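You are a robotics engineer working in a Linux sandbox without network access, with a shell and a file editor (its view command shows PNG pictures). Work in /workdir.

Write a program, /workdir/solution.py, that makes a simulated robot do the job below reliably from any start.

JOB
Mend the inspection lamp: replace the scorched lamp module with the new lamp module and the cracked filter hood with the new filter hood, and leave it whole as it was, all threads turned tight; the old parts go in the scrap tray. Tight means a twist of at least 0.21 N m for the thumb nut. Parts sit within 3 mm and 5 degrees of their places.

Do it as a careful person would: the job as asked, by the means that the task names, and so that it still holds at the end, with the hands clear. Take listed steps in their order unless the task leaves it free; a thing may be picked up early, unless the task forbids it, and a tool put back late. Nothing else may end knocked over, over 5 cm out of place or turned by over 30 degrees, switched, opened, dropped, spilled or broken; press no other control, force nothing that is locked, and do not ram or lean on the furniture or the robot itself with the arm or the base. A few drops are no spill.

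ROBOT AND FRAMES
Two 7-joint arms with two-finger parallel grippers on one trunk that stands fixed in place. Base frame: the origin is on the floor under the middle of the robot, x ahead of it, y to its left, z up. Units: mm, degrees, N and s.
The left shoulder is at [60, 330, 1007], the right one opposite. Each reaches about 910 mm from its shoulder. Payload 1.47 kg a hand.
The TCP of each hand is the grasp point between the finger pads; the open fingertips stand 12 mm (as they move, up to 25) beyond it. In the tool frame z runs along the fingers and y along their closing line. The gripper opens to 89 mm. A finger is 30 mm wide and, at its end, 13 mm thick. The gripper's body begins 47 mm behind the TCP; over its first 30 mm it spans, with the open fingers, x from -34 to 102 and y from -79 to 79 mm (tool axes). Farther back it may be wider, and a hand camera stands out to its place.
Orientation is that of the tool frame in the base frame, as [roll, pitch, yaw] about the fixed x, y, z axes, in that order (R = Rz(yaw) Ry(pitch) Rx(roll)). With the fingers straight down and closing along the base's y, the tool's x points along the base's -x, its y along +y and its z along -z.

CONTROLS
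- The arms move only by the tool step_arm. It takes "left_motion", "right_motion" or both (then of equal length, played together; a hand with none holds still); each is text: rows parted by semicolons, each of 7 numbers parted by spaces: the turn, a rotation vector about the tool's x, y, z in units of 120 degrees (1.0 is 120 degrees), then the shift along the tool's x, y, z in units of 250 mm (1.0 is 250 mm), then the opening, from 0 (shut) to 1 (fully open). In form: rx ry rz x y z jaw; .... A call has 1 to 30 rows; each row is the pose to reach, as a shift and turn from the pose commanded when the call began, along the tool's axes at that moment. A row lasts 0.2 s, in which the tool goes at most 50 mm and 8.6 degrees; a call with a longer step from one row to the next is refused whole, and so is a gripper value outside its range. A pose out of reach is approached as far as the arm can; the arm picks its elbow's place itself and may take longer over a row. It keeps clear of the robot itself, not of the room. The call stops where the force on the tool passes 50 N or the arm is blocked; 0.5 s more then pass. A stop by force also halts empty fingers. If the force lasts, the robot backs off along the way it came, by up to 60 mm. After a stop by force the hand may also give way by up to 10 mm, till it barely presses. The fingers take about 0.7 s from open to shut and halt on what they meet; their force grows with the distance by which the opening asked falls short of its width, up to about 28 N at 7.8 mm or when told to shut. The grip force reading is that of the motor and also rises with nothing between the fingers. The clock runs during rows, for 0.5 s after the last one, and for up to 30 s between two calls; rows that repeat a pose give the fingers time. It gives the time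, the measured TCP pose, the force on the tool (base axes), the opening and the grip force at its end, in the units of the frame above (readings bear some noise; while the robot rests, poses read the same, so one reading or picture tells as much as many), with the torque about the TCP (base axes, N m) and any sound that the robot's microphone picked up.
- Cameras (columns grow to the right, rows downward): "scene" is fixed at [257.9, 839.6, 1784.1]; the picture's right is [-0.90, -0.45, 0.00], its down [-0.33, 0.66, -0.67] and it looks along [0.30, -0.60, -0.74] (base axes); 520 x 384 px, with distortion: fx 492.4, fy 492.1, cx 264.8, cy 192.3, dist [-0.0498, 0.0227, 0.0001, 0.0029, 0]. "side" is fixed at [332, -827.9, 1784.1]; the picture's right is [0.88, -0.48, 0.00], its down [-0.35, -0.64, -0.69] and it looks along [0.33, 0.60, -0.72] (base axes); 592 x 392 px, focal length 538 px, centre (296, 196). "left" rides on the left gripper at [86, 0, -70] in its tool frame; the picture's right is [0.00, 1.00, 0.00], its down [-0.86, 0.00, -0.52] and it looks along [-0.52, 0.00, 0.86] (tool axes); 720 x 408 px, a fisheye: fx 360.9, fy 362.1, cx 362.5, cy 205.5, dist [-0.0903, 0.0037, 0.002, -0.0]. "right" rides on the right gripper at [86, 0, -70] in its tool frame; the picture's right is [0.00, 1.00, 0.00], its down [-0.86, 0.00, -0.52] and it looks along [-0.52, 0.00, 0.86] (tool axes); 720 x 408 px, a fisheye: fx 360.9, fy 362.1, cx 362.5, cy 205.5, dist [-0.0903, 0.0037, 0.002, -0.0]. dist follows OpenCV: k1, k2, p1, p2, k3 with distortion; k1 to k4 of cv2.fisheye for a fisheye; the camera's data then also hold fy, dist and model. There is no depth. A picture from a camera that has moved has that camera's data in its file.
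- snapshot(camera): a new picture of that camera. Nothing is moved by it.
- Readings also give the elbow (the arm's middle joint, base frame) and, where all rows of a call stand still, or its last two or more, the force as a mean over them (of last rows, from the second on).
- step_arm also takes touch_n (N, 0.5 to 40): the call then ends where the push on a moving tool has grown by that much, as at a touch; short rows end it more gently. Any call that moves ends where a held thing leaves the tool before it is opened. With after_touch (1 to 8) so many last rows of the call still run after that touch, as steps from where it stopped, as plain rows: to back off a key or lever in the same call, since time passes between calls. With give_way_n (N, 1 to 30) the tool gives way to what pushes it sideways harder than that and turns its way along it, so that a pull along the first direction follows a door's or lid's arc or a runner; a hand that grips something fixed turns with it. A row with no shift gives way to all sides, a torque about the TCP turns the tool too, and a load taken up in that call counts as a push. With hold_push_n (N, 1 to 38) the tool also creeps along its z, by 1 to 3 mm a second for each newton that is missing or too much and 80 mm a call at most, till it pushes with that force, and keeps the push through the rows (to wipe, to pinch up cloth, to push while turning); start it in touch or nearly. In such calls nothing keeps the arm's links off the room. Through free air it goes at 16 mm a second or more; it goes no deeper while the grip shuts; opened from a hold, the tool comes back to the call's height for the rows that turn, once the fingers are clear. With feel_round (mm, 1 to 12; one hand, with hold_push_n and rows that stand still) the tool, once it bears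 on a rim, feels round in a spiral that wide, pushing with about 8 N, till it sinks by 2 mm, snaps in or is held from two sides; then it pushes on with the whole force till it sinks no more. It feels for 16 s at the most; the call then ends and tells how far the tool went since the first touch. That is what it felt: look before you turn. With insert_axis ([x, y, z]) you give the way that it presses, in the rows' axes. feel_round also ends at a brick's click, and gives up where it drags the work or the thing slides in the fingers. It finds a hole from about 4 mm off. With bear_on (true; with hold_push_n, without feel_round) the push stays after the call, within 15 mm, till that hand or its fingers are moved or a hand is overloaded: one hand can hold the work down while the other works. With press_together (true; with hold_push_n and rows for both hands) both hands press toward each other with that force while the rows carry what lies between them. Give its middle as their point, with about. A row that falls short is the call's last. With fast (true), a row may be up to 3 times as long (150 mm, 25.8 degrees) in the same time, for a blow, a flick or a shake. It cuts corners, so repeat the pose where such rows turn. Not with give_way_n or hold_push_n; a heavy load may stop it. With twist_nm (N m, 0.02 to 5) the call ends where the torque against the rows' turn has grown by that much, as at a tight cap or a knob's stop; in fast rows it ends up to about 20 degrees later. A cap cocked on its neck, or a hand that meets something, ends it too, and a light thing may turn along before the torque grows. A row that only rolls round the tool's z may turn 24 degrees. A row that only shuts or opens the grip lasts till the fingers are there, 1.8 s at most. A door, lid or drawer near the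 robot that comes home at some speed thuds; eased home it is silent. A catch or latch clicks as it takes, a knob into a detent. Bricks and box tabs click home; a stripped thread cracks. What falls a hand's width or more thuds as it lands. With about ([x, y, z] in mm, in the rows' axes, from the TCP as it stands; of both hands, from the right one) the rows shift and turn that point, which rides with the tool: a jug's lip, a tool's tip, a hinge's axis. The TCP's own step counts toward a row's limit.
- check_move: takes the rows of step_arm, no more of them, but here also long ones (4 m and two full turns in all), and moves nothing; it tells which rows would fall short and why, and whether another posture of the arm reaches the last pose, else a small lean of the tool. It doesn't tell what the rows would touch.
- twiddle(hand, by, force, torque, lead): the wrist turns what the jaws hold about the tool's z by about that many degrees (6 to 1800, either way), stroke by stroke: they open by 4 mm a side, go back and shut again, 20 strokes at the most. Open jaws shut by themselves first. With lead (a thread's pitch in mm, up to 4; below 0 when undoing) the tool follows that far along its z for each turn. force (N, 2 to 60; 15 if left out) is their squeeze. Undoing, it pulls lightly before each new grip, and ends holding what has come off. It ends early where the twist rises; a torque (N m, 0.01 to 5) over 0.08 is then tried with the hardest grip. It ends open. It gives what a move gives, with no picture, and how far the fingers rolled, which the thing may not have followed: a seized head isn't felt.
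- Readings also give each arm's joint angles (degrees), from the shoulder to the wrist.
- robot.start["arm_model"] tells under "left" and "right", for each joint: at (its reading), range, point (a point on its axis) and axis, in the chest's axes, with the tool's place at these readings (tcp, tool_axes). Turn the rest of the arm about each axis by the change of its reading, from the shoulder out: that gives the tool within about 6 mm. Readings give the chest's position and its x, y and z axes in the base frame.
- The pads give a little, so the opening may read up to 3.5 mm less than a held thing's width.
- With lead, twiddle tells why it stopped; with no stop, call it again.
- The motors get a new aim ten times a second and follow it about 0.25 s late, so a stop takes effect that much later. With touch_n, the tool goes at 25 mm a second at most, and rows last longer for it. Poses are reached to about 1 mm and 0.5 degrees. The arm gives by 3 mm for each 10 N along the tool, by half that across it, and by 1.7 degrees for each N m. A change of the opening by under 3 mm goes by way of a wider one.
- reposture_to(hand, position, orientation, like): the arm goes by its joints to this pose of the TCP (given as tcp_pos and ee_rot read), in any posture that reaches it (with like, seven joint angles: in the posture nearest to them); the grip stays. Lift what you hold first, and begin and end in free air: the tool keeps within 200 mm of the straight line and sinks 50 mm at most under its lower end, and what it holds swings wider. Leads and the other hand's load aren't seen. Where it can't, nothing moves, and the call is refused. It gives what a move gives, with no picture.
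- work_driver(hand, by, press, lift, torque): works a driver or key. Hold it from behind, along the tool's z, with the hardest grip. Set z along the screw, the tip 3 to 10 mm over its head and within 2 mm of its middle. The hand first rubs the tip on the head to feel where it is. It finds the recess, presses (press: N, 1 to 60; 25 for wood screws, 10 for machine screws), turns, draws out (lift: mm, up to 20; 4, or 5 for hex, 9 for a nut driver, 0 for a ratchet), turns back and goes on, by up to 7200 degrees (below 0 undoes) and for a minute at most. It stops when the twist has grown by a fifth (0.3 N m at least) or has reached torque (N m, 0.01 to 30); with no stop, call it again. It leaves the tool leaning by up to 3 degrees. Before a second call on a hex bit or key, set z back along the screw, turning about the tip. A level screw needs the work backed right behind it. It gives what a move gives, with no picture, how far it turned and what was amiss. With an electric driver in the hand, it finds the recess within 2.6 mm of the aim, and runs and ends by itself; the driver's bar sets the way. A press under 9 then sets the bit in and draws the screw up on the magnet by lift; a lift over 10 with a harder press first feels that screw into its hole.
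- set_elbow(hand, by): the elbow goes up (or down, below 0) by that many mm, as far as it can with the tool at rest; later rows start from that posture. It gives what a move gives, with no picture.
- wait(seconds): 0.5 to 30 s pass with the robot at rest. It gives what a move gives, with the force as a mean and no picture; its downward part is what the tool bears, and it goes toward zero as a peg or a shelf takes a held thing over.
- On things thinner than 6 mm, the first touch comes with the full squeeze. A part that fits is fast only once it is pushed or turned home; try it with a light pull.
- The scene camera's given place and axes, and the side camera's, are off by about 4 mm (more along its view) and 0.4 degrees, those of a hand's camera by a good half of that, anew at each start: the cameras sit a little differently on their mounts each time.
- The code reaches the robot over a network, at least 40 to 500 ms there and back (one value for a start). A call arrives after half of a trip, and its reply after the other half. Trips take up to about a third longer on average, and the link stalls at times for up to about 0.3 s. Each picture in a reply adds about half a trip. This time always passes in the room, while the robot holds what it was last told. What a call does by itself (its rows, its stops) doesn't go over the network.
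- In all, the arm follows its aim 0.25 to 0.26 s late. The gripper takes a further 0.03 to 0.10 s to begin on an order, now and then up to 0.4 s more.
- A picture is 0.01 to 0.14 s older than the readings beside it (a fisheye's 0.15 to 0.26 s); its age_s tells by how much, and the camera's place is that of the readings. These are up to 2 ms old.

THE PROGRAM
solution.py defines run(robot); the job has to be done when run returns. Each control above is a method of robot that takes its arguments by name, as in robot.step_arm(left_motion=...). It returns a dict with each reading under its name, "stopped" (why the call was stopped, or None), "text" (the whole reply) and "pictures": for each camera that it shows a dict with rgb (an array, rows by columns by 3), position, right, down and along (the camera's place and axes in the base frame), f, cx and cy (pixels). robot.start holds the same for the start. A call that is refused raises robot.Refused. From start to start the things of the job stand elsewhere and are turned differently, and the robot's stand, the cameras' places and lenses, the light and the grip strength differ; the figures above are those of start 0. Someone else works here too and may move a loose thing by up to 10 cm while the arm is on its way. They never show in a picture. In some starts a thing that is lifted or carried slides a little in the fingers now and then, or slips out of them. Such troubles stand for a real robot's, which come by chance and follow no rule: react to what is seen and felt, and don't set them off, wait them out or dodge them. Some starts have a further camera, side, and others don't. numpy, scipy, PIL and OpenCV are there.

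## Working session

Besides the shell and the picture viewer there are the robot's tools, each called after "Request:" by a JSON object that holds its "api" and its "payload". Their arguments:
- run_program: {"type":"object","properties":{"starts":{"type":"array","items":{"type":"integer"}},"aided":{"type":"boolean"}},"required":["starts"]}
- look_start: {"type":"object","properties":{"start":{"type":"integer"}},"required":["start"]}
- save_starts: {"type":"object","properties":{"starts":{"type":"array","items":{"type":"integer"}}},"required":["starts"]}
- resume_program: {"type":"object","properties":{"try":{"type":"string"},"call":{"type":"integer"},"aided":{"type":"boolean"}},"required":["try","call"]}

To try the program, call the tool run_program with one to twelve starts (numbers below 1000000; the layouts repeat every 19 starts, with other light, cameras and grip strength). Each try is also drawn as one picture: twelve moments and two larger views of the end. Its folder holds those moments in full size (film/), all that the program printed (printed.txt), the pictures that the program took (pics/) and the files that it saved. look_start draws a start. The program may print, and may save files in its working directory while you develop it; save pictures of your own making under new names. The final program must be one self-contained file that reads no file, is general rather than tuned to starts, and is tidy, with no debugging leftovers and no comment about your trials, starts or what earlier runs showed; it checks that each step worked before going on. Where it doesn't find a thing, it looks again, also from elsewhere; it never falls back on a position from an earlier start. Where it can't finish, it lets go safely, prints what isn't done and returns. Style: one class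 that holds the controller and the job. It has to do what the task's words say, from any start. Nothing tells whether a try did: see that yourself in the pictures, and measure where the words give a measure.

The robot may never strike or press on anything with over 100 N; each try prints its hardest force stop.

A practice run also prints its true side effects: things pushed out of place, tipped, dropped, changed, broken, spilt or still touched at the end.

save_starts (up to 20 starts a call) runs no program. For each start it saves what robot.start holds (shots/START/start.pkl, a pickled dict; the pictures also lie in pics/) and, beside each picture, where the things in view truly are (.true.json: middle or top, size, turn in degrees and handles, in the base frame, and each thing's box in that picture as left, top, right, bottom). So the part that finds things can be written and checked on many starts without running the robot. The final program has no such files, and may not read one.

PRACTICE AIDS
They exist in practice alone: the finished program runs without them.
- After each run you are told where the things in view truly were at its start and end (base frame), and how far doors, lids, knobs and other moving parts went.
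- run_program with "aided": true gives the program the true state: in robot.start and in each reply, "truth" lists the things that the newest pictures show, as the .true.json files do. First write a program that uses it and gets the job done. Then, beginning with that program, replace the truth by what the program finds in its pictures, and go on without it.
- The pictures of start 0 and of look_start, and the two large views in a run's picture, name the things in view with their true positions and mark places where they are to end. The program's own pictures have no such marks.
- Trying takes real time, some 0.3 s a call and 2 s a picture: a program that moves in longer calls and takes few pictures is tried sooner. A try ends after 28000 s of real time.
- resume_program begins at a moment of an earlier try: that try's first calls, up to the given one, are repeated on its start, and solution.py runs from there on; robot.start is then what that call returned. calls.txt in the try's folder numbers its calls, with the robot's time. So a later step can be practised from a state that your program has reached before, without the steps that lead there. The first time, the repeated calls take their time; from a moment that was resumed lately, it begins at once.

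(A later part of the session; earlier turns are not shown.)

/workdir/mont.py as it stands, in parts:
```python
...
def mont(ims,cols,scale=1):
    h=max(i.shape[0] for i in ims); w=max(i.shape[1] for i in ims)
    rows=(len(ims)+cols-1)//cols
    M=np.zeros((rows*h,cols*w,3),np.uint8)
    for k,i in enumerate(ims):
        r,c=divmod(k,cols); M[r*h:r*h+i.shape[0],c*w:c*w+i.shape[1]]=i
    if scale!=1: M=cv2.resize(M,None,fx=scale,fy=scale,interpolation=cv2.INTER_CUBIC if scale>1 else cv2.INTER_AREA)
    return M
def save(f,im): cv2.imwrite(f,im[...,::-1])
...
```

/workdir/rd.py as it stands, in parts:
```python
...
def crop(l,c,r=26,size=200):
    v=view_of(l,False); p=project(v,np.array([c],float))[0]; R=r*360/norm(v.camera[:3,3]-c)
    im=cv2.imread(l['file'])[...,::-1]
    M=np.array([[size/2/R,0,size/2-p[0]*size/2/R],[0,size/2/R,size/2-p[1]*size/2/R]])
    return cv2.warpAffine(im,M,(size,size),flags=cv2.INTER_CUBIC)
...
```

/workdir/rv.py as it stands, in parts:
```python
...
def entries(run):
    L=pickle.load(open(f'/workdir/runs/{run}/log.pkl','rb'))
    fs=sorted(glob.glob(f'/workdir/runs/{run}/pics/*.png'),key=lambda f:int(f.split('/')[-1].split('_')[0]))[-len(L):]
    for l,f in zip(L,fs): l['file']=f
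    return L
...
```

```bash
cd /workdir && cat src/d_parts.py; cat drops3.py; cat dev.py; cat summ.py; cat rv.py; cat off.py
```

```text
# ---------------------------------------------------------------- the parts

STUD_PLACES = (-98.0, 98.0)     # along the lamp
SOCKET_PLACES = (-52.0, 0.0, 52.0)
SOCKET_FLOOR, HOUSING_TOP, HOOD_SEAT, NUT_SEAT, STUD_TOP = 38.0, 46.0, 48.0, 70.0, 85.0
THREAD_LENGTH, PITCH = 7.0, 1.25
LAMP_LEVELS = (SOCKET_FLOOR, HOUSING_TOP, HOOD_SEAT, NUT_SEAT, NUT_SEAT + THREAD_LENGTH)
TRAY_FLOOR, BOSS_HEIGHT = 4.0, 7.0
GAP = 7.0                       # between an open finger and the part


def nut_edges(eye):
    return [("brass", barrel((0, 0, 0), 14.05, 18, eye, bottom=False)), ("brass", inward(arc(18 * UP, 3.85)))]


def module_edges(eye):
    led = barrel(18.6 * UP, 3.0, 1.7, eye, sides=False)
    return [("either", arc(22 * UP, 15.4)), ("either", arc(22 * UP, 13.0)), ("violet", led), ("dark", led)]


def scorched_edges(eye):
    return [("brown", barrel((0, 0, 0), 15.4, 22, eye, bottom=False)), ("brown", inward(arc(22 * UP, 13.0)))]


def hood_edges(eye):
    return [("violet", slab(145.6, 39.8, 22, eye, corner=2))]


def nut_outline(eye):
    """A nut from any side: its boss, its head and, if one face is turned to the eye, its hole."""
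    boss, head = (0 * UP, 7.7, BOSS_HEIGHT), (BOSS_HEIGHT * UP, 14.05, 18 - BOSS_HEIGHT)
    rows = [beside(barrel(*boss, eye), *head, eye), beside(barrel(*head, eye), *boss, eye)]
    if abs(eye[2]) > norm(eye[:2]):
        rows.append(inward(arc(18 * (eye[2] > 0) * UP, 3.85)))
    return [("brass", np.vstack(rows))]


def module_outline(eye):
    """A sound module from any side; from below, only its flat foot stands out."""
    if eye[2] < -norm(eye[:2]):
        return [("light", arc(0 * UP, 15.4))]
    return [("either", barrel(0 * UP, 15.4, 22, eye))]


def scorched_outline(eye):
    return [("brown", barrel(0 * UP, 15.4, 22, eye))]


def hood_outline(eye):
    """A hood from any side: its body and ears, and its window from above or through the open underside."""
    ears = block(20 * UP, (113, 15, 2), eye)
    edges = [("dark", block(11 * UP, (76.5, 25, 11), eye)), ("dark", ears[np.abs(ears[:, 0]) > 80])]
    if eye[2] > 22 + 0.2 * abs(eye[1]):
        edges += hood_edges(eye)
    elif eye[2] < -0.7 * abs(eye[1]):
        edges.append(("violet", slab(146, 41, 19, eye, corner=2, depth=19)))
    return edges


def stud_edges(eye):
    return [("light", barrel((NUT_SEAT + 2) * UP, 3.0, STUD_TOP - NUT_SEAT - 2, eye, bottom=False))]


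def tray_edges(eye):
    return [("red", slab(270, 150, 25, eye, corner=15, depth=25, taper=4))]


# size: length, width, height.
# edges, outline: its edge model when it lies level, and in any attitude.
# patch: channel, level, length, width and height of the coloured patch that gives the part away.
# least: the share of its edge points that must be found.
# play: how far it may be from where the fingers took it (three shifts, three turns).
# pull: the force (N) that lifting it may take.
# grasps: lean about the closing line, lean across it, and the fingertips' height over its underside.
# rescues: grasps for when it is tipped or hemmed in; for a hood also with the place along it and the face.
# tints, rests, foot: a round part's channels and levels when it has fallen, its tilts at rest, its width below.
LEANED = [(lean, 0, 2.5) for lean in (15, -15, 25, -25, 35, -35)]
NUT = dict(size=(28, 28, 18), edges=nut_edges, outline=nut_outline, patch=("brass", 0.6, 30, 30, 12), least=0.45,
           play=(0.1, 0.5, 2, 0, 0, 0), pull=8, grasps=[(0, 0, 3.0)] + LEANED,
           rescues=[(180, 0, 5.5), (-90, 0, -24.5), (35, 0, 2.5)],
           tints=[("brass", 0.6)], rests=(0, 50, 90, 180), foot=15.4)
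MODULE = dict(size=(31, 31, 22), edges=module_edges, outline=module_outline, patch=("violet", 0.4, 7, 7, 19.4),
              least=0.27, play=(0.1, 0.5, 2, 0, 0, 0), pull=18, grasps=[(0, 0, 10.5)] + LEANED,
              rescues=[(180, 0, 7.5), (-90, 0, -22.5)],
              tints=[("light", level) for level in (2.1, 2.2, 2.3, 2.4)], rests=(90, 180), foot=31)
SCORCHED = dict(MODULE, edges=scorched_edges, outline=scorched_outline, patch=("brown", 0.5, 33, 33, 17), least=0.33,
                grasps=[(0, 0, 10.5), (8, 0, 10.5), (-8, 0, 10.5)] + LEANED, tints=[("brown", 0.5)])
HOOD = dict(size=(226, 50, 22), edges=hood_edges, outline=hood_outline, patch=("violet", 0.6, 146, 40, 22), least=0.45,
            play=(3, 1, 2, 0.5, 3, 1), pull=8, grasps=list(product((0, 10, -10, 20, -20), (0, 8, -8, 16, -16), [3.0])),
            rescues=[(lean, side_lean, (50 if face % 2 else 22) - depth, along, face)
                     for lean, side_lean, depth, along, face
                     in product((0, -15, 15), (0, 10, -10, 20, -20), (19, 13), (-22, -38, -54), range(4))])
TRAY = dict(size=(270, 150, 25), edges=tray_edges, patch=("red", 0.6, 270, 150, 18), least=0.45)


def make_part(name, kind, pose=None, seat=None):
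    """`seat` is the part's place in the lamp while it is fitted there.

    `hand` and `hold` (the tool's pose in the part's frame) are set while the part is held.
    """
    return SimpleNamespace(name=name, kind=kind, pose=pose, seat=seat, hand=None, hold=None, tipped=False,
                           round=kind["size"][0] == kind["size"][1], **kind)


def edge_model(part):
    return part.outline if part.tipped else part.edges


def from_above(hold):
    return hold[2, 2] < -0.7


def grasp(part, lean, side_lean, tip_height, along=0.0, face=0):
    """The tool's pose in the part's frame; `face` counts quarter turns about the part's length, from its top."""
    width, height = part.size[1:][::-1 if face % 2 else 1]
    rolled = frame((along, 0, part.size[2] / 2), turn(x=90 * face)) @ frame(-height / 2 * UP)
    rotation = FINGERS_DOWN @ turn(side_lean, lean)
    tips = box_points((-15, 15), (-width / 2 - 4, width / 2 + 4), [6]) @ rotation.T
    return rolled @ frame((tip_height - tips[:, 2].min()) * UP, rotation) @ frame([0, 0, 6 - fingertip(width)])


def span(part, hold):
    """How wide the part is between the fingers, which may hold it a little askew."""
    if part.round and not from_above(hold):
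        return part.foot
    across = np.abs(hold[1:3, 1])
    return part.size[1 + across.argmax()] * across.max() + 19 * across.min()


def hand_points(width):
    """Points on the outside of the hand (tool frame), from gripping that width to letting it go."""
    half, end = width / 2, fingertip(width)
    fingers = [box_points((-15, -5, 5, 15), side * np.array([half + 2, half + GAP + thickness]), [end - back])
               for side in (-1, 1) for back, thickness in ((0, 13), (15, 14), (30, 20), (45, 26))]
    palm = box_points(np.linspace(-34, 34, 6), np.linspace(-79, 79, 13), [-47])
    camera = box_points(np.linspace(46, 102, 5), np.linspace(-45, 45, 8), [-47])
    wrist = box_points((-40, 40), (-40, 40), (-150, -250))
    return np.vstack(fingers + [palm, camera, wrist])


def body_points(part):
    """Points along the outline of a part's underside and top."""
    length, width, height = part.size
    if part.round:
        return np.vstack([arc(z * UP, width / 2)[::3, :3] for z in (0, height)])
    return box_points(np.linspace(-length / 2, length / 2, 17), (-width / 2, width / 2), (0, height))


def guess_poses(view, part, level):
    """Poses on that level that the patches of the part's colour suggest."""
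    channel, strength, length, width, height = part.patch
    poses = []
    for outline in blobs(view, channel, strength):
        points = on_level(view, outline, level + height)[:, :2].astype(np.float32)
        centre, extent, angle = cv2.minAreaRect(points)
        if part.round:
            if 0.3 * width < min(extent) and max(extent) < 1.9 * width:
                poses.append(upright([*centre, level]))
            continue
        for seen, yaw in ((extent, angle), (extent[::-1], angle + 90)):
            if 0.3 * length < seen[0] < length + 25 and 0.5 * width < seen[1] < width + 25:
                slack = [(-gap, gap) if gap > 3 else (0,) for gap in (np.array([length, width]) - seen) / 2]
                poses += [upright([*centre, level], yaw) @ frame([*shift, 0]) for shift in product(*slack)]
    return poses


def guess_tipped(views, channel, strength, length):
    """Poses whose x runs along a patch of that length, of which two views show all or most."""
    sights = []
    for view in views:
        for outline in blobs(view, channel, strength):
            run = outline @ np.linalg.svd(outline - outline.mean(axis=0), False)[2][0]
            if np.ptp(run) > 40:
                ends = [outline[np.abs(run - end) < 0.05 * np.ptp(run)].mean(axis=0) for end in (run.min(), run.max())]
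                sights.append((view.camera[:3, 3], rays(view, ends)))
    poses = []
    for ((eye_a, a), (eye_b, b)), order in product(combinations(sights, 2), (1, -1)):
        if norm(eye_a - eye_b) > 60:
            (start, gap, s, _), (end, other_gap, t, _) = (meeting(eye_a, a[k], eye_b, b[::order][k]) for k in (0, 1))
            if max(gap, other_gap) < 12 and min(s, t) > 100 and 0.65 < norm(end - start) / length < 1.15:
                along = (end - start) / norm(end - start)
                for middle in (start + length / 2 * along, end - length / 2 * along):
                    if all(norm(middle - pose[:3, 3]) > 10 for pose in poses):
                        poses.append(frame(middle, turn(z=heading(along)) @ turn(y=-np.degrees(np.arcsin(along[2])))))
    return poses


def fit_tipped(views, outline, starts, freedom):
    """The best fit of a part's outline from these starting poses."""
    for reach in (10, 5):
        fits = sorted((fit(views, outline, start, freedom, reach) for start in starts), key=lambda f: -f.share)
        starts = [found.pose for found in fits[:4]]
    return fits[0]


def small_patches(views, channel, strength):
    """The middles of the patches of about a nut's size that are seen from two sides."""
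    sights = []
    for view in views:
        for outline in blobs(view, channel, strength):
            (column, row), radius = cv2.minEnclosingCircle(outline.astype(np.float32))
            middle, rim = rays(view, [(column, row), (column, row + radius + 0.5)])
            sights.append((view.camera[:3, 3], middle, 15.5 / norm(rim - middle)))
    points = []
    for (eye_a, a, far_a), (eye_b, b, far_b) in combinations(sights, 2):
        if norm(eye_a - eye_b) > 60 and a @ b < 0.99:
            point, gap, s, t = meeting(eye_a, a, eye_b, b)
            if gap < 8 + 0.012 * max(s, t) and 0.7 < s / far_a < 1.4 and 0.7 < t / far_b < 1.4:
                points.append(point)
    return points


def locate_lamp(views):
    """The lamp's rough pose: two brass patches a stud distance apart, each seen from two sides."""
    best, best_score = None, 0.0
    for a, b in combinations(small_patches(views, "brass", 0.6), 2):
        error = np.hypot(norm(a - b) - np.ptp(STUD_PLACES), a[2] - b[2])
        if error < 20:
            pose = upright((a + b) / 2 - (NUT_SEAT + 9) * UP, nearest_angle(heading(a - b), 90, 180))
            window = apply(pose, box_points(np.linspace(-65, 65, 7), (-10, 0, 10), [NUT_SEAT]))
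            violet = sorted(np.mean(sample(v.channels["violet"], project(v, window)) > 0.5) for v in views)
            score = sum(violet) - error / 40
            if violet[-2] > 0.4 and score > best_score:
                best, best_score = pose, score
    return best

import sys; sys.path.insert(0,'/workdir')
from dev import *
def truth_of(s,part):
    T=[t for l in s.log[-3:] for t in l['truth'] if t['name']==NAMES.get(part.name,part.name)]
    others=[apply(p.pose,9*UP) for p in s.parts if p is not part and p.round]
    T=[t for t in T if all(norm(o-t['centre'])>12 for o in others)]
    return T and '%s %s'%((np.array(T[-1]['centre'])-s.lamp.pose[:3,3]).round(),T[-1]['tilt'])
def run(robot):
    s=Dev(robot); rng=np.random.default_rng(int(abs(robot.start['pictures']['scene']['rgb'].sum())))
    try:
        for name,f in s.steps()[:5]: f()
        for part,n in ((s.nuts[0],2),(s.new_module,3),(s.nuts[1],2),(s.old_module,2)):
          for k in range(n):
            state={}; off=[rng.uniform(-90,90),rng.choice([-1,1])*rng.uniform(38,46),rng.uniform(88,100)]
            places=lambda: [upright(apply(s.lamp.pose,off))]
            def deliver():
                if state or s.carry(part,places()) is None: return
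                h=part.hand; part.pose=s.held_pose(part); part.hand=None; s.grip(h,60); state['t']=s.robot.t; s.out('DROP')
                s.robot.wait(2); s.log.append(dict(s.log[-1],truth=[])); s.log.pop()
                try: s.search(part)
                finally: print(part.name,'drop',truth_of(s,part),'seen %.0f'%tilt(part.pose),end=' ')
            try:
                s.bring(part,places,deliver,lambda: state and part.hand is None and not part.tipped)
                print('-> %s %.0f s'%(truth_of(s,part),s.robot.t-state['t']))
            except RuntimeError as e:
                print(repr(e))
                if any(p.hand for p in s.parts): raise
                part.pose=upright([0,0,0]); break
    except Exception as e:
        print('FAILED',repr(e)); s.out(traceback.format_exc())
    finally: pickle.dump(s.log,open('log.pkl','wb'))
import sys,pickle,functools,traceback,time
sys.path.insert(0,'/workdir')
import numpy as np, main
from main import *
np.set_printoptions(suppress=True,precision=1,linewidth=200)
NAMES={'lamp':'lamp housing','cracked hood':'cracked filter hood','new hood':'filter hood','new module':'lamp module','scorched module':'scorched lamp module','sound module':'lamp module'}
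class Proxy:
    def __init__(s,r,out): s.r=r; s.start=r.start; s.Refused=r.Refused; s.truth=r.start.get('truth') or []; s.out=out; s.n=0; s.t=0
    def snapshot(s,camera):
        o=s.r.snapshot(camera=camera); s.n+=1; s.truth=o.get('truth') or []; s.pic=o['pictures'][camera]; return o
    def wait(s,seconds):
        o=s.r.wait(seconds=seconds); s.n+=1; s.t=o['time']; return o
    def reposture_to(s,**k):
        o=s.r.reposture_to(**k); s.n+=1; s.t=o['time']; s.out('   . %d reposture %s %s'%(s.n,k['hand'],o[k['hand']+'_joint angles'])); return o
    def step_arm(s,**k):
        o=s.r.step_arm(**k); s.n+=1; s.t=o['time']; h='left' if 'left_motion' in k else 'right'
        ex=[l[:130] for l in o['text'].split('\n') if l.startswith(('heard',h+' hand')) and 'as was asked' not in l]
        opt={a:b for a,b in k.items() if 'motion' not in a}
        s.out('   . %d %s n=%d %s z=%.1f w=%.1f F=%s Mz=%.2f %s %s'%(s.n,h[0],k[h+'_motion'].count(';')+1,opt or '',o[h+'_tcp_pos'][2],o[h+'_width'],np.array(o[h+'_wrist_force']),o[h+'_moment'][2],(o['stopped'] or '')[:70 if 'twist_nm' not in k and 'feel_round' not in k else 400],ex or '')+' q=%s'%np.round(o[h+'_joint angles']).astype(int))
        return o
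class Dev(LampRepair):
    def __init__(s,robot):
        s.f=open('trace.txt','w'); s.log=[]; s.depth=0; s.stack=[]
        super().__init__(Proxy(robot,s.out))
    def out(s,t): s.f.write('%6.1f %s\n'%(s.robot.t,t)); s.f.flush()
    def err(s,part,pose=None):
        pose=part.pose if pose is None else pose
        if pose is None: return ''
        h={'lamp':85}.get(part.name,part.size[2]); c=apply(pose,[0,0,h/2])
        T=[t for t in s.robot.truth if t['name']==NAMES.get(part.name,part.name)]
        if not T: return 'at %s'%c
        t=min(T,key=lambda t:norm(c-t['centre'])); return 'at %s err %s tilt %s%s'%(c,c-t['centre'],'%s/%.0f'%(t.get('tilt'),tilt(pose)),'' if part.round or part is s.tray else ' dyaw %.1f'%nearest_angle(heading(pose[:,0])-t['yaw'],0,180))
    def look(s,hand,masked=True):
        v=super().look(hand,masked)
        s.log.append(dict(n=s.robot.n,tag='/'.join(s.stack),hand=hand,pic={k:x for k,x in s.robot.pic.items() if k!='rgb'},tool=s.tool(hand),width=s.reading[hand+'_width'],truth=s.robot.truth,mount=s.mount[hand],lamp=s.lamp.pose,parts=[(p.name,p.pose,p.hand,p.hold,p.seat) for p in s.parts]))
        return v
def wrap(name):
    f=getattr(LampRepair,name)
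    @functools.wraps(f)
    def g(s,*a,**k):
        parts=[x for x in a if isinstance(x,SimpleNamespace) and hasattr(x,'name')]; p=parts[0] if parts else None
        big=name not in('track','sits_well','identify','plan','feel_height','identify_tipped')
        if big: s.out('>'+name+' '+(p.name if p else ' '.join(x for x in a if isinstance(x,str))))
        s.stack.append(name); t0=time.process_time()
        try: r=f(s,*a,**k)
        except Exception as e:
            if not getattr(e,'seen',0): e.seen=1; s.out('EXC %r'%e+('' if isinstance(e,(InterruptedError,RuntimeError)) else traceback.format_exc()))
            raise
        finally: s.stack.pop()
        if name=='plan':
            if 'table_places' not in s.stack: s.out(' plan %s %.1fs'%(r and (r[0],round(heading(r[1][:,0])),r[2][:3,3],np.degrees(np.arcsin(r[2][[0,1],2])).round()),time.process_time()-t0))
            return r
        if name=='calibrate': p=s.lamp
        txt='' if p is None else p.name+' '+s.err(p,s.tool(p.hand)@inv(p.hold) if p.hand else None)+(' hold %s'%inv(p.hold)[:3,3] if p.hand else '')
        s.out('<%s %s %s %s'%(name,r if isinstance(r,(bool,float,np.bool_,type(None))) else '',txt,LAST[0] if not big else ''))
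        return r
    setattr(Dev,name,g)
LAST=['']; _fit=main.fit
def fit2(*a,**k):
    f=_fit(*a,**k); LAST[0]=(LAST[0][-36:] if LAST[0] else '')+' [%.2f %d]'%(f.share,f.count); return f
main.fit=fit2
for n in WRAP if 'WRAP' in dir() else 'calibrate track identify search plan table_places sits_well close_on lift fetch lower release lay_on_table measure find_scorched take_nut_off straddle press_in push_down set_over_studs start_on_stud screw_down feel_height set_upright inspect identify_tipped hand_over examine identify_fallen'.split():
    if hasattr(LampRepair,n): wrap(n)
def run(robot):
    s=Dev(robot)
    try: s.run()
    except Exception: print(traceback.format_exc()[-900:]); s.out(traceback.format_exc())
    finally: pickle.dump(s.log,open('log.pkl','wb')); print('time',s.robot.t)
import sys,re,glob
# condensed view of a run's traces
run=sys.argv[1]; pat=re.compile(sys.argv[2] if len(sys.argv)>2 else 'False|<lower|<search|Traceback|Error')
for d in sorted(glob.glob(f'runs/{run}*')):
    print('==',d)
    for l in open(d+'/trace.txt'):
        if pat.search(l): print(re.sub(r'(\.\d\d)\d+',r'\1',l.rstrip())[:int(sys.argv[3]) if len(sys.argv)>3 else 130])
# offline helpers: views of a dev run
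import pickle,glob,json,cv2,numpy as np
from main import *
from mont import mont,save
np.set_printoptions(suppress=True,precision=1,linewidth=200)
def entries(run):
    L=pickle.load(open(f'/workdir/runs/{run}/log.pkl','rb'))
    fs=sorted(glob.glob(f'/workdir/runs/{run}/pics/*.png'),key=lambda f:int(f.split('/')[-1].split('_')[0]))[-len(L):]
    for l,f in zip(L,fs): l['file']=f
    return L
def view_of(l,masked=True):
    v=make_view({**l['pic'],'rgb':cv2.imread(l['file'])[...,::-1]}); v.camera=v.camera@l['mount']
    if masked: hide_hand(v,l['tool'],l['width'])
    return v
def tr(l,name):
    for t in l['truth']:
        if t['name']==name: return t
def draw(v,model,pose,z=3,pad=15):
    edges=model(apply(inv(pose),v.camera[:3,3])); rows=np.vstack([r for _,r in edges]); px=project(v,apply(pose,rows[:,:3]))
    H,W=v.clear.shape; ok=(px[:,0]>0)&(px[:,0]<W)&(px[:,1]>0)&(px[:,1]<H)
    if not ok.any(): return np.zeros((10,10,3),np.uint8)
    x0,y0=np.maximum(px[ok].min(0)-pad,0).astype(int); x1,y1=(px[ok].max(0)+pad).astype(int)
    im=np.clip(np.sqrt(np.maximum(v.rgb,0))*200,0,255).astype(np.uint8); im[v.clear==0]=im[v.clear==0]//2+[0,40,40]
    im=cv2.resize(im[y0:y1,x0:x1],None,fx=z,fy=z,interpolation=cv2.INTER_CUBIC)
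    for p in px[ok]: cv2.circle(im,tuple(np.round(((p-[x0,y0]+.5)*z-.5)).astype(int)),1,(0,255,0),-1)
    return im
# offline state of a dev run at a log entry, with tray and table map
from rv import *
import time,sys
class R:
    def __init__(s,n): s.start=pickle.load(open('/workdir/shots/%d/start.pkl'%(n%19),'rb'))
def state(run,k,L=None):
    L=L or entries(run); l=L[k]
    s=LampRepair(R(int(run.split('start')[1]))); s.lamp.pose=l['lamp']
    while len(s.parts)<len(l['parts']): s.parts.append(make_part("sound module",MODULE))
    first=next(x for x in L if x['parts'][3][1] is not None and x['parts'][5][1] is not None)
    for p,(n,pose,hand,hold,seat) in zip(s.parts,first['parts']): p.pose=pose
    t=[tr(x,'scrap tray') for x in L[:k+1] if tr(x,'scrap tray')][-1]
    s.tray.pose=upright([*t['centre'][:2],s.table],t['yaw'])
    cal=[x for x in L if x['tag']=='calibrate']; V=[]
    for h in SIDES:
        for x in [x for x in cal if x['hand']==h][-6:-4]:
            m=[y['mount'] for y in L if y['hand']==h][-1]; V.append(view_of({**x,'mount':m}))
    s.map_table(V)
    for p,(n,pose,hand,hold,seat) in zip(s.parts,l['parts']): p.pose,p.hand,p.hold,p.seat=pose,hand,hold,seat
    return s
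def latest(n):
    for d in sorted(glob.glob('/workdir/runs/0*_start%d'%n))[::-1]:
        if 'mended' in open(d+'/printed.txt').read(): return d.split('/')[-1]
```

```bash
cd /workdir && for d in runs/032*; do echo == $d; cat $d/printed.txt | cut -c1-200; done; grep -v '^ *[0-9.]* *\. ' runs/032_start16/trace.txt | awk '$1>300' | cut -c1-190 | head -120
```

```text
== runs/032_start10
thumb nut drop [241. -96.  16.] 90 seen 0 RuntimeError('the thumb nut is nowhere to be seen')
new module drop [ 78. -43.  12.] 180 seen 180 -> [-101.  -39.   12.] 0 116 s
new module drop [-91.  44.  12.] 0 seen 0 -> [-91.  44.  12.] 0 15 s
new module drop [204.  -4.  12.] 0 seen 0 -> [204.  -4.  12.] 0 15 s
thumb nut drop [241. -96.  16.] 90 seen 0 RuntimeError('the thumb nut is nowhere to be seen')
scorched module drop [-82.  83.  12.] 180 seen 0 -> [-82.  83.  12.] 180 9 s
scorched module drop [154.  68.  17.] 90 seen 91 -> [-96.  59.  12.] 180 128 s
== runs/032_start16
thumb nut drop [-113.  -12.   10.] 180 seen 180 the thumb nut is not where it was
the thumb nut is not where it was
the thumb nut is not where it was
the thumb nut is not where it was
the thumb nut is not where it was
the thumb nut is not where it was
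the thumb nut is not where it was
the thumb nut is not where it was
the thumb nut is not where it was
the thumb nut is not where it was
the thumb nut is not where it was
RuntimeError('the thumb nut could not be brought to its place')
new module drop [-123.   42.   12.] 0 seen 0 -> [-123.   42.   12.] 0 9 s
new module drop [143. -34.  12.] 0 seen 0 -> [143. -34.  12.] 0 8 s
new module drop [  78.  249. -728.] 180 seen 0 -> [  78.  249. -728.] 180 80 s
thumb nut drop [-112.  -10.   10.] 180 seen 180 the thumb nut is not where it was
the thumb nut is not where it was
no hand can take the thumb nut from where it seems to be
no hand can take the thumb nut from where it seems to be
no hand can take the thumb nut from where it seems to be
the thumb nut is not where it was
no hand can take the thumb nut from where it seems to be
no hand can take the thumb nut from where it seems to be
no hand can take the thumb nut from where it seems to be
no hand can take the thumb nut from where it seems to be
no hand can take the thumb nut from where it seems to be
RuntimeError('the thumb nut could not be brought to its place')
scorched module drop [-58.  63.  12.] 180 seen 0 -> [-58.  63.  12.] 180 8 s
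no hand can take the scorched module from where it seems to be
scorched module drop [66.  4. 12.] 0 seen 0 -> [66.  4. 12.] 0 14 s
== runs/032_start2
thumb nut drop [-103.   59.   16.] 90 seen 91 the thumb nut is not where it was
-> [-108.   57.   15.] 90 92 s
thumb nut drop [-109.   57.   15.] 90 seen 180 the thumb nut is not where it was
the thumb nut is not where it was
the thumb nut is not where it was
the thumb nut is not where it was
the thumb nut is not where it was
the thumb nut is not where it was
the thumb nut is not where it was
the thumb nut is not where it was
the thumb nut is not where it was
the thumb nut is not where it was
the thumb nut is not where it was
RuntimeError('the thumb nut could not be brought to its place')
new module drop [ 202. -116.   17.] 90 seen 98 RuntimeError('the new module could not be brought to its place')
FAILED RuntimeError('the new module could not be brought to its place')
== runs/032_start3
thumb nut drop [133.   1.  13.] 49 seen 52 no hand can take the thumb nut from where it seems to be
no hand can take the thumb nut from where it seems to be
no hand can take the thumb nut from where it seems to be
no hand can take the thumb nut from where it seems to be
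no hand can take the thumb nut from where it seems to be
no hand can take the thumb nut from where it seems to be
no hand can take the thumb nut from where it seems to be
no hand can take the thumb nut from where it seems to be
no hand can take the thumb nut from where it seems to be
no hand can take the thumb nut from where it seems to be
no hand can take the thumb nut from where it seems to be
RuntimeError('the thumb nut could not be brought to its place')
new module drop [109.  66.  11.] 180 seen 180 -> [-59. 160.  11.] 0 113 s
new module drop [-103.  -52.   11.] 180 seen 180 -> [-98. -59.  11.] 0 114 s
new module drop [227.  80.  11.] 180 seen 0 -> [227.  80.  11.] 180 47 s
thumb nut drop [134.   1.  13.] 49 seen 180 the thumb nut is not where it was
the thumb nut is not where it was
the thumb nut is not where it was
-> [134.   2.  13.] 49 260 s
thumb nut drop [134.   2.  13.] 49 seen 180 the thumb nut is not where it was
the thumb nut is not where it was
the thumb nut is not where it was
the thumb nut is not where it was
the thumb nut is not where it was
the thumb nut is not where it was
the thumb nut is not where it was
the thumb nut is not where it was
the thumb nut is not where it was
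the thumb nut is not where it was
the thumb nut is not where it was
RuntimeError('the thumb nut could not be brought to its place')
scorched module drop [-121.   72.   11.] 0 seen 0 -> [-121.   72.   11.] 0 17 s
scorched module drop [-63.  48.  11.] 180 seen 0 -> [-63.  48.  11.] 180 15 s
 316.0 >table_places thumb nut
 316.0 <table_places  thumb nut at [ 528.5 -231.2  835.9] err [-1.5  1.8 16.9] tilt 0/0 hold [ 1.7  0.  28.7] 
 316.0 >lay_on_table thumb nut
 320.1 <sits_well True thumb nut at [ 409.9 -213.7  868.5] err [ 0.9 -0.7 -1.5] tilt 1/0 hold [ 1.7  0.  29.8] 69 45] [0.69 45] [0.69 45] [0.18 12] [0.18 12]
 321.4 >lower thumb nut
 327.5 <sits_well True thumb nut at [ 408.5 -213.5  763. ] err [ 0.5 -0.5 -2. ] tilt 1/0 hold [ 1.7  0.4 29.8] .71 46] [0.71 46] [0.71 46] [0.12 8] [0.14 9]
 331.2 <lower -1.042780237023976 thumb nut at [ 409.9 -213.8  747.3] err [  1.9  -0.8 -17.7] tilt 1/0 hold [ 1.7  0.4 29.8] 
 331.2 >release thumb nut
 335.2 <track True thumb nut at [ 408.5 -212.9  748.4] err [-0.5  0.1 -0.6] tilt 0/0 0.71 46] [0.71 46] [0.12 8] [0.14 9] [0.95 62]
 335.2 <release True thumb nut at [ 408.5 -212.9  748.4] err [-0.5  0.1 -0.6] tilt 0/0 
 335.2 <lay_on_table None thumb nut at [ 408.5 -212.9  748.4] err [-0.5  0.1 -0.6] tilt 0/0 
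 335.2 <take_nut_off None thumb nut at [ 408.5 -212.9  748.4] err [-0.5  0.1 -0.6] tilt 0/0 
 335.2 >fetch cracked hood
 335.2  plan ('right', -90, array([ 0. ,  0. , 25.8]), array([0., 0.])) 0.0s
 335.2 >close_on cracked hood
 338.4 <track True cracked hood at [ 528.8 -133.8  798.4] err [-0.2  1.2 -0.6] tilt 0/0 dyaw -0.1 0.71 46] [0.12 8] [0.14 9] [0.95 62] [0.99 75]
 342.1 <track True cracked hood at [ 529.  -134.   798.4] err [-0.   1.  -0.6] tilt 0/0 dyaw -0.1 0.12 8] [0.14 9] [0.95 62] [0.99 75] [0.99 75]
 345.9 <track True cracked hood at [ 528.9 -134.   798.4] err [-0.1  1.  -0.6] tilt 0/0 dyaw -0.1 95 62] [0.99 75] [0.99 75] [0.90 54] [0.65 40]
 348.4 <close_on True cracked hood at [ 528.9 -134.   798.4] err [-0.1  1.  -0.6] tilt 0/0 dyaw -0.1 
 348.4 >lift cracked hood
 353.1 <sits_well True cracked hood at [ 530.  -134.1  871. ] err [-0.   1.9 -4. ] tilt 0/3 dyaw 0.5 hold [ 0.7  0.3 29.1] 69 45] [0.71 45] [0.61 46] [0.61 46] [0.61 46]
 353.1 <lift True cracked hood at [ 530.  -134.1  871. ] err [-0.   1.9 -4. ] tilt 0/3 dyaw 0.5 hold [ 0.7  0.3 29.1] 
 353.1 <fetch True cracked hood at [ 530.  -134.1  871. ] err [-0.   1.9 -4. ] tilt 0/3 dyaw 0.5 hold [ 0.7  0.3 29.1] 
 353.1 >measure scrap tray
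 359.7 <track True scrap tray at [ 536.  -343.1  751.9] err [ 0.   1.9 -0.1] tilt 0/0 61 46] [0.61 46] [0.61 46] [1.00 63] [1.00 63]
 359.7 <measure True scrap tray at [ 536.  -343.1  751.9] err [ 0.   1.9 -0.1] tilt 0/0 
 362.6 <sits_well True cracked hood at [ 534.7 -358.   873.4] err [-0.3  1.  -0.6] tilt 3/3 dyaw -0.4 hold [-1.3 -0.9 25.9] 97 58] [0.97 58] [0.47 36] [0.43 33] [0.53 40]
 362.6 >lower cracked hood
 368.6 <sits_well True cracked hood at [ 536.6 -358.4  768.6] err [ 0.6  0.6 -0.4] tilt 1/0 dyaw 0.0 hold [-1.2 -0.7 25.9] 97 58] [0.97 58] [0.97 58] [0.97 58] [0.43 33]
 372.0 <lower 0.41486622603736123 cracked hood at [ 537.  -359.2  754.8] err [  1.   -0.2 -14.2] tilt 1/0 dyaw 0.1 hold [-1.2 -0.7 25.9] 
 372.0 >release cracked hood
 375.7 <track True cracked hood at [ 536.7 -359.2  754.5] err [-0.3  0.8 -0.5] tilt 0/0 dyaw 0.1 97 58] [0.97 58] [0.97 58] [0.43 33] [0.96 73]
 375.7 <release True cracked hood at [ 536.7 -359.2  754.5] err [-0.3  0.8 -0.5] tilt 0/0 dyaw 0.1 
 375.7 >find_scorched 
 382.2 <track True lamp at [ 529.2 -133.8  781.9] err [ 0.2  1.2 -0.1] tilt 0/0 dyaw -0.0 97 58] [0.97 58] [0.43 33] [0.96 73] [0.60 258]
 382.2 <find_scorched None  
 382.2 >fetch thumb nut
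 382.2  plan ('left', 0, array([ 0. ,  0. , 28.2]), array([0., 0.])) 0.0s
 382.2 >close_on thumb nut
 392.8 <track True thumb nut at [ 408.1 -213.8  748.4] err [-0.9 -0.8 -0.6] tilt 0/0 3 33] [0.96 73] [0.60 258] [0.91 59] [0.92 60]
 398.5 <track True thumb nut at [ 408.5 -213.9  748.4] err [-0.5 -0.9 -0.6] tilt 0/0 0 258] [0.91 59] [0.92 60] [0.71 46] [0.68 44]
 402.6 <track True thumb nut at [ 409.1 -213.7  748.4] err [ 0.1 -0.7 -0.6] tilt 0/0 92 60] [0.71 46] [0.68 44] [0.80 52] [0.80 52]
 405.1 <close_on True thumb nut at [ 409.1 -213.7  748.4] err [ 0.1 -0.7 -0.6] tilt 0/0 
 405.1 >lift thumb nut
 410.2 <sits_well True thumb nut at [ 408.9 -213.9  870.7] err [ 0.9  0.1 -0.3] tilt 1/0 hold [-0.9 -0.4 28.1] 78 51] [0.80 52] [0.83 54] [0.17 11] [0.11 7]
 410.2 <lift True thumb nut at [ 408.9 -213.9  870.7] err [ 0.9  0.1 -0.3] tilt 1/0 hold [-0.9 -0.4 28.1] 
 410.2 <fetch True thumb nut at [ 408.9 -213.9  870.7] err [ 0.9  0.1 -0.3] tilt 1/0 hold [-0.9 -0.4 28.1] 
 413.2 DROP
 415.8 >search thumb nut
 427.1 <track True lamp at [ 527.9 -134.2  781.9] err [-1.1  0.8 -0.1] tilt 0/0 dyaw -0.2 40] [0.51 437] [0.52 440] [0.51 437] [0.52 440]
 427.1 <identify False thumb nut at [ 490.5 -146.8  870.5] err [ 74.5  -0.8 121.5] tilt 180/0 40] [0.51 437] [0.52 440] [0.51 437] [0.52 440]
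 427.1 >identify_fallen thumb nut
 427.1 <identify_fallen False thumb nut at [ 490.5 -146.8  870.5] err [ 74.5  -0.8 121.5] tilt 180/0 
 434.3 <track True lamp at [ 528.7 -133.8  781.9] err [-0.3  1.2 -0.1] tilt 0/0 dyaw 0.4 40] [0.50 429] [0.50 430] [0.50 430] [0.50 430]
 434.3 <identify True thumb nut at [ 415.8 -145.   748.4] err [-0.2  1.  -0.6] tilt 180/0  430] [0.50 430] [0.74 96] [0.73 93] [0.57 73]
 434.3 >examine thumb nut
 448.4 <examine True thumb nut at [ 415.3 -144.8  749.9] err [-0.7  1.2  0.9] tilt 180/180 
 448.4 <search None thumb nut at [ 415.3 -144.8  749.9] err [-0.7  1.2  0.9] tilt 180/180 
 448.4 >fetch thumb nut
 448.4 >set_upright thumb nut
 448.4  plan ('right', 150, array([  0. ,   0. , -19.7]), array([-0.,  0.])) 0.0s
 448.4 >close_on thumb nut
 457.0 <track True thumb nut at [ 415.3 -144.9  749.9] err [-0.7  1.1  0.9] tilt 180/180 113] [0.74 192] [0.74 193] [0.74 64] [0.16 14]
 462.1 <track True thumb nut at [ 414.7 -144.6  749.9] err [-1.3  1.4  0.9] tilt 180/180  192] [0.74 193] [0.74 64] [0.16 14] [0.54 45]
 466.0 <track True thumb nut at [ 415.1 -144.9  749.9] err [-0.9  1.1  0.9] tilt 180/180 4 193] [0.74 64] [0.16 14] [0.54 45] [0.45 27]
 468.9 >search thumb nut
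 476.5 <track True lamp at [ 527.6 -134.   781.9] err [-1.4  1.  -0.1] tilt 0/0 dyaw -0.3  45] [0.45 27] [0.50 416] [0.50 417] [0.50 417]
 476.5 <identify False thumb nut at [ 415.1 -144.9  749.9] err [-0.9  0.1  0.9] tilt 180/180 416] [0.50 417] [0.50 417] [0.71 89] [0.67 85]
 476.5 >identify_fallen thumb nut
 476.5 >examine thumb nut
 489.6 <examine True thumb nut at [ 415.7 -144.3  749.7] err [-0.3  0.7  0.7] tilt 180/180 
 489.6 <identify_fallen True thumb nut at [ 415.7 -144.3  749.7] err [-0.3  0.7  0.7] tilt 180/180 
 489.6 <search None thumb nut at [ 415.7 -144.3  749.7] err [-0.3  0.7  0.7] tilt 180/180 
 489.6 <close_on False thumb nut at [ 415.7 -144.3  749.7] err [-0.3  0.7  0.7] tilt 180/180 
 489.6 <set_upright None thumb nut at [ 415.7 -144.3  749.7] err [-0.3  0.7  0.7] tilt 180/180 
 489.6 <fetch False thumb nut at [ 415.7 -144.3  749.7] err [-0.3  0.7  0.7] tilt 180/180 
 489.6 >fetch thumb nut
 489.6 >set_upright thumb nut
 489.6  plan ('right', 150, array([  0. ,   0. , -19.7]), array([-0.,  0.])) 0.0s
 489.6 >close_on thumb nut
 498.4 <track True thumb nut at [ 415.5 -144.1  749.7] err [-0.5  0.9  0.7] tilt 180/180 115] [0.73 190] [0.74 192] [0.70 61] [0.22 19]
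 503.5 <track True thumb nut at [ 415.1 -144.3  749.7] err [-0.9  0.7  0.7] tilt 180/180 4 192] [0.70 61] [0.22 19] [0.55 47] [0.14 12]
 507.6 <track True thumb nut at [ 415.2 -144.4  749.7] err [-0.8  0.6  0.7] tilt 180/180 70 61] [0.22 19] [0.55 47] [0.14 12] [0.49 32]
 510.5 >search thumb nut
 518.2 <track True lamp at [ 527.5 -134.1  781.9] err [-1.5  0.9 -0.1] tilt 0/0 dyaw -0.3 5 47] [0.14 12] [0.49 32] [0.49 406] [0.49 405]
 518.2 <identify True thumb nut at [ 412.6 -144.1  748.4] err [-3.4  0.9 -0.6] tilt 180/0  406] [0.49 405] [0.70 88] [0.72 91] [0.65 82]
 518.2 >examine thumb nut
 531.7 <examine True thumb nut at [ 415.6 -143.9  749.7] err [-0.4  1.1  0.7] tilt 180/180 
 531.7 <search None thumb nut at [ 415.6 -143.9  749.7] err [-0.4  1.1  0.7] tilt 180/180 
 531.7 <close_on False thumb nut at [ 415.6 -143.9  749.7] err [-0.4  1.1  0.7] tilt 180/180 
 531.7 <set_upright None thumb nut at [ 415.6 -143.9  749.7] err [-0.4  1.1  0.7] tilt 180/180 
 531.7 <fetch False thumb nut at [ 415.6 -143.9  749.7] err [-0.4  1.1  0.7] tilt 180/180 
 531.7 >fetch thumb nut
 531.7 >set_upright thumb nut
 531.7  plan ('right', 150, array([  0. ,   0. , -19.7]), array([-0.,  0.])) 0.0s
 531.7 >close_on thumb nut
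 540.2 <track True thumb nut at [ 415.3 -144.   749.7] err [-0.7  1.   0.7] tilt 180/180 108] [0.73 191] [0.73 190] [0.67 58] [0.22 19]
 545.4 <track True thumb nut at [ 414.8 -144.   749.7] err [-1.2  1.   0.7] tilt 180/180 3 190] [0.67 58] [0.22 19] [0.54 46] [0.10 9]
 549.4 <track False thumb nut at [ 414.8 -144.   749.7] err [-1.2  1.   0.7] tilt 180/180 .67 58] [0.22 19] [0.54 46] [0.10 9] [0.45 29]
 549.4 >search thumb nut
 557.3 <track True lamp at [ 527.2 -134.1  781.9] err [-1.8  0.9 -0.1] tilt 0/0 dyaw 0.1 54 46] [0.10 9] [0.45 29] [0.49 408] [0.49 405]
 557.3 <identify False thumb nut at [ 414.8 -144.   749.7] err [-1.2  1.   0.7] tilt 180/180  29] [0.49 408] [0.49 405] [0.72 91] [0.75 94]
 557.3 >identify_fallen thumb nut
 557.3 >examine thumb nut
 570.9 <examine True thumb nut at [ 415.6 -143.9  749.6] err [-0.4  1.1  0.6] tilt 180/180 
 570.9 <identify_fallen True thumb nut at [ 415.6 -143.9  749.6] err [-0.4  1.1  0.6] tilt 180/180 
 570.9 <search None thumb nut at [ 415.6 -143.9  749.6] err [-0.4  1.1  0.6] tilt 180/180 
 570.9 <close_on False thumb nut at [ 415.6 -143.9  749.6] err [-0.4  1.1  0.6] tilt 180/180 
 570.9 <set_upright None thumb nut at [ 415.6 -143.9  749.6] err [-0.4  1.1  0.6] tilt 180/180 
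 570.9 <fetch False thumb nut at [ 415.6 -143.9  749.6] err [-0.4  1.1  0.6] tilt 180/180 
 570.9 >fetch thumb nut
 570.9 >set_upright thumb nut
 570.9  plan ('right', 150, array([  0. ,   0. , -19.7]), array([-0.,  0.])) 0.0s
 570.9 >close_on thumb nut
 579.6 <track True thumb nut at [ 415.6 -144.   749.6] err [-0.4  1.   0.6] tilt 180/180 118] [0.73 190] [0.72 188] [0.69 60] [0.22 19]
 584.7 <track True thumb nut at [ 415.4 -144.2  749.6] err [-0.6  0.8  0.6] tilt 180/180 2 188] [0.69 60] [0.22 19] [0.59 50] [0.15 13]
 588.8 <track True thumb nut at [ 415.4 -144.4  749.6] err [-0.6  0.6  0.6] tilt 180/180 69 60] [0.22 19] [0.59 50] [0.15 13] [0.49 32]
 591.7 >search thumb nut
 599.3 <track True lamp at [ 527.4 -134.   781.9] err [-1.6  1.  -0.1] tilt 0/0 dyaw -0.1 22 19] [0.59 50] [0.15 13] [0.49 32] [0.49 409]
 599.3 <identify False thumb nut at [ 415.4 -144.4  749.6] err [-0.6  0.6  0.6] tilt 180/180 9 32] [0.49 409] [0.41 51] [0.70 88] [0.73 92]
```

```bash
cd /workdir && awk '$1>448 && $1<470' runs/032_start16/trace.txt | cut -c1-200; cat rd.py; cat mont.py
```

```text
 448.4 <examine True thumb nut at [ 415.3 -144.8  749.9] err [-0.7  1.2  0.9] tilt 180/180 
 448.4 <search None thumb nut at [ 415.3 -144.8  749.9] err [-0.7  1.2  0.9] tilt 180/180 
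 448.4 >fetch thumb nut
 448.4 >set_upright thumb nut
 448.4  plan ('right', 150, array([  0. ,   0. , -19.7]), array([-0.,  0.])) 0.0s
 448.4 >close_on thumb nut
 456.0    . 271 r n=27  z=890.0 w=29.5 F=[-0.9  0.2 -1.1] Mz=0.00   q=[-76  26 107 137 -30  55 -99]
 457.0 <track True thumb nut at [ 415.3 -144.9  749.9] err [-0.7  1.1  0.9] tilt 180/180 113] [0.74 192] [0.74 193] [0.74 64] [0.16 14]
 461.1    . 274 r n=9 {'touch_n': 5} z=808.3 w=29.5 F=[-1.   0.5 -0.3] Mz=0.03   q=[-53  20  79 141 -32  39 -99]
 462.1 <track True thumb nut at [ 414.7 -144.6  749.9] err [-1.3  1.4  0.9] tilt 180/180  192] [0.74 193] [0.74 64] [0.16 14] [0.54 45]
 464.9    . 277 r n=10 {'touch_n': 5} z=778.9 w=29.5 F=[ 1.2 -0.3 -1.1] Mz=-0.01   q=[-43  23  67 141 -38  36 -95]
 466.0 <track True thumb nut at [ 415.1 -144.9  749.9] err [-0.9  1.1  0.9] tilt 180/180 4 193] [0.74 64] [0.16 14] [0.54 45] [0.45 27]
 467.0    . 280 r n=1  z=777.9 w=29.5 F=[-1.   0.  -0.2] Mz=-0.03   q=[-42  23  67 141 -38  36 -95]
 467.9    . 281 r n=1  z=778.0 w=18.3 F=[-0.4 -1.   0.3] Mz=-0.02   q=[-42  23  67 141 -38  36 -95]
 468.9    . 282 r n=1  z=778.0 w=29.3 F=[-0.1  0.3  0.4] Mz=-0.04   q=[-42  23  67 141 -38  36 -95]
 468.9 >search thumb nut
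# the dropped round parts of run 031: groups of (name, truth, survey entries, close entries)
from rv import *
NAMES={'new module':'lamp module','scorched module':'scorched lamp module','thumb nut':'thumb nut'}
def groups(pat='031_*'):
    out=[]
    for d in sorted(glob.glob('/workdir/runs/'+pat)):
        run=d.split('/')[-1]; L=entries(run)
        for k in range(4,len(L)-3):
            if L[k]['tag'].startswith('C ') and L[k-1]['tag'].startswith('D '):
                name=L[k]['tag'][2:]; C=L[k:k+4]; D=L[k-4:k]
                T=[t for t in C[0]['truth'] if t['name']==NAMES[name] and t['tilt']>4]
                if not T: continue
                t=min(T,key=lambda t:norm(C[0]['tool'][:2,3]-t['centre'][:2]))
                if t['centre'][2]>700: out.append((run,name,t,D,C))
    return out
def crop(l,c,r=26,size=200):
    v=view_of(l,False); p=project(v,np.array([c],float))[0]; R=r*360/norm(v.camera[:3,3]-c)
    im=cv2.imread(l['file'])[...,::-1]
    M=np.array([[size/2/R,0,size/2-p[0]*size/2/R],[0,size/2/R,size/2-p[1]*size/2/R]])
    return cv2.warpAffine(im,M,(size,size),flags=cv2.INTER_CUBIC)
if __name__=='__main__':
    G=groups(); rows=[]
    for run,name,t,D,C in G: print(run,name,t['centre'],t['tilt'],t['yaw'])
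    pick=[g for g in G if g[1]=='new module'][:5]+[g for g in G if g[1]=='scorched module'][:1]+[g for g in G if g[1]=='thumb nut' and g[2]['tilt']<170]
    save('v/t.png',np.vstack([np.hstack([crop(l,np.array(t['centre']),size=150) for l in D+C]) for run,name,t,D,C in pick]))
import sys,pickle,numpy as np,cv2
def mont(ims,cols,scale=1):
    h=max(i.shape[0] for i in ims); w=max(i.shape[1] for i in ims)
    rows=(len(ims)+cols-1)//cols
    M=np.zeros((rows*h,cols*w,3),np.uint8)
    for k,i in enumerate(ims):
        r,c=divmod(k,cols); M[r*h:r*h+i.shape[0],c*w:c*w+i.shape[1]]=i
    if scale!=1: M=cv2.resize(M,None,fx=scale,fy=scale,interpolation=cv2.INTER_CUBIC if scale>1 else cv2.INTER_AREA)
    return M
def save(f,im): cv2.imwrite(f,im[...,::-1])
def load(s): return pickle.load(open(f'shots/{s}/start.pkl','rb'))
if __name__=='__main__':
    ims=[load(s)['pictures']['scene']['rgb'] for s in range(19)]
    save('v/scenesA.png',mont(ims[:9],3)); save('v/scenesB.png',mont(ims[9:],4))
```

```bash
cd /workdir && awk '$1>402 && $1<411' runs/032_start16/trace.txt | grep ' \. ' | cut -c1-150; grep -h -B3 '>search thumb nut' runs/032_start16/trace.txt runs/032_start2/trace.txt | grep ' \. ' | grep -v 'w=29\|w=6\|w=8' | cut -c1-120 | head -20; cat > t.py <<'E'
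from rd import *
L=entries('032_start16')
ks=[k for k,l in enumerate(L) if 'close_on' in l['tag'] and 'set_upright' in l['tag']][:3]
ex=[k for k,l in enumerate(L) if 'examine' in l['tag']][:3]
c=np.array([416,-146,749.])
save('v/t.png',mont([crop(L[k],c,size=330) for k in ex+ks],3))
E
python t.py
```

```text
 403.6    . 240 l n=1  z=767.9 w=42.1 F=[-1.2 -0.6 -0.4] Mz=0.00   q=[ 20  67  60  77 -59  69 -95]
 405.1    . 241 l n=1  z=767.9 w=28.4 F=[ 0.4  0.  -0.5] Mz=-0.02   q=[ 20  67  60  77 -59  69 -95]
 407.6    . 242 l n=10 {'touch_n': 8} z=791.5 w=28.4 F=[ 0.3  0.5 -1.3] Mz=0.01   q=[ 20  65  61  77 -57  71 -95]
 409.2    . 243 l n=5  z=889.6 w=28.4 F=[-0.2  0.3 -0.7] Mz=-0.01   q=[ 20  58  66  72 -52  80 -98]
 411.9    . 246 l n=4  z=889.6 w=28.4 F=[ 0.5 -0.1 -0.7] Mz=-0.04   q=[ 10  57  65  74 -51  80 -93]
 413.2    . 247 l n=1  z=889.8 w=59.8 F=[ 0.4  0.5 -0.3] Mz=-0.01   q=[ 10  57  65  74 -51  80 -93]
 467.9    . 281 r n=1  z=778.0 w=18.3 F=[-0.4 -1.   0.3] Mz=-0.02   q=[-42  23  67 141 -38  36 -95]
 509.6    . 309 r n=1  z=778.5 w=18.4 F=[ 0.1  0.2 -0.7] Mz=0.03   q=[ -36   18   61  142  -30   32 -100]
 590.8    . 362 r n=1  z=778.7 w=18.4 F=[-0.6 -0.7  0.1] Mz=-0.01   q=[ -91  -16  121  142   28   32 -143]
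 632.8    . 390 r n=1  z=778.4 w=18.4 F=[-0.4 -0.2 -0.5] Mz=0.00   q=[ -91  -17  121  142   28   32 -143]
 676.0    . 418 r n=1  z=778.6 w=18.3 F=[0.3 0.1 0.2] Mz=0.01   q=[ -91  -16  121  142   28   32 -143]
 719.1    . 446 r n=1  z=778.4 w=18.4 F=[-0.7 -0.6  0.2] Mz=0.01   q=[ -91  -17  121  142   28   32 -143]
 840.7    . 524 r n=1  z=778.9 w=18.4 F=[-0.5  0.1  0.3] Mz=-0.01   q=[ -91  -17  122  142   27   32 -142]
1097.7    . 698 l n=5  z=890.1 w=28.0 F=[ 0.2 -0.3 -0.7] Mz=0.01   q=[   6   51   53   73  -40   75 -108]
1098.9    . 699 l n=1  z=889.7 w=59.7 F=[-0.3 -0.1  0.8] Mz=-0.01   q=[   6   51   53   73  -40   75 -108]
1158.1    . 730 l n=1  z=777.9 w=18.3 F=[0.3 0.2 1.1] Mz=0.00   q=[   8   80   64   38  -63   83 -138]
1202.4    . 759 l n=1  z=778.1 w=18.4 F=[-0.4 -0.7 -0.2] Mz=-0.03   q=[   9   78   58   39  -57   81 -138]
1329.3    . 836 l n=1  z=778.0 w=18.6 F=[ 0.1 -1.3 -0.5] Mz=-0.07   q=[   9   79   61   38  -60   82 -138]
 467.0    . 244 r n=5  z=888.9 w=28.4 F=[ 0.   0.3 -1.1] Mz=0.00   q=[-53  59 100 127 -60  79 -76]
 521.3    . 272 l n=2  z=771.6 w=28.9 F=[ 0.9  0.  -0.3] Mz=0.00   q=[-82 -40 131 112  41  47 -34]
 522.5    . 273 l n=1  z=771.5 w=23.2 F=[ 0.5  0.7 -0.5] Mz=0.01   q=[-83 -40 131 112  41  47 -34]
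 592.2    . 308 l n=8  z=889.0 w=28.4 F=[-0.1  0.1 -0.4] Mz=0.00   q=[  9  72  80  65 -45  84 -80]
 593.6    . 309 l n=1  z=889.1 w=59.7 F=[-0.4  0.1 -0.6] Mz=-0.01   q=[  9  72  80  65 -45  84 -80]
 742.2    . 387 r n=1  z=778.5 w=18.7 F=[ 0.3 -0.7 -0.5] Mz=-0.01   q=[-80  70  96 162 -79  73 -69]
```

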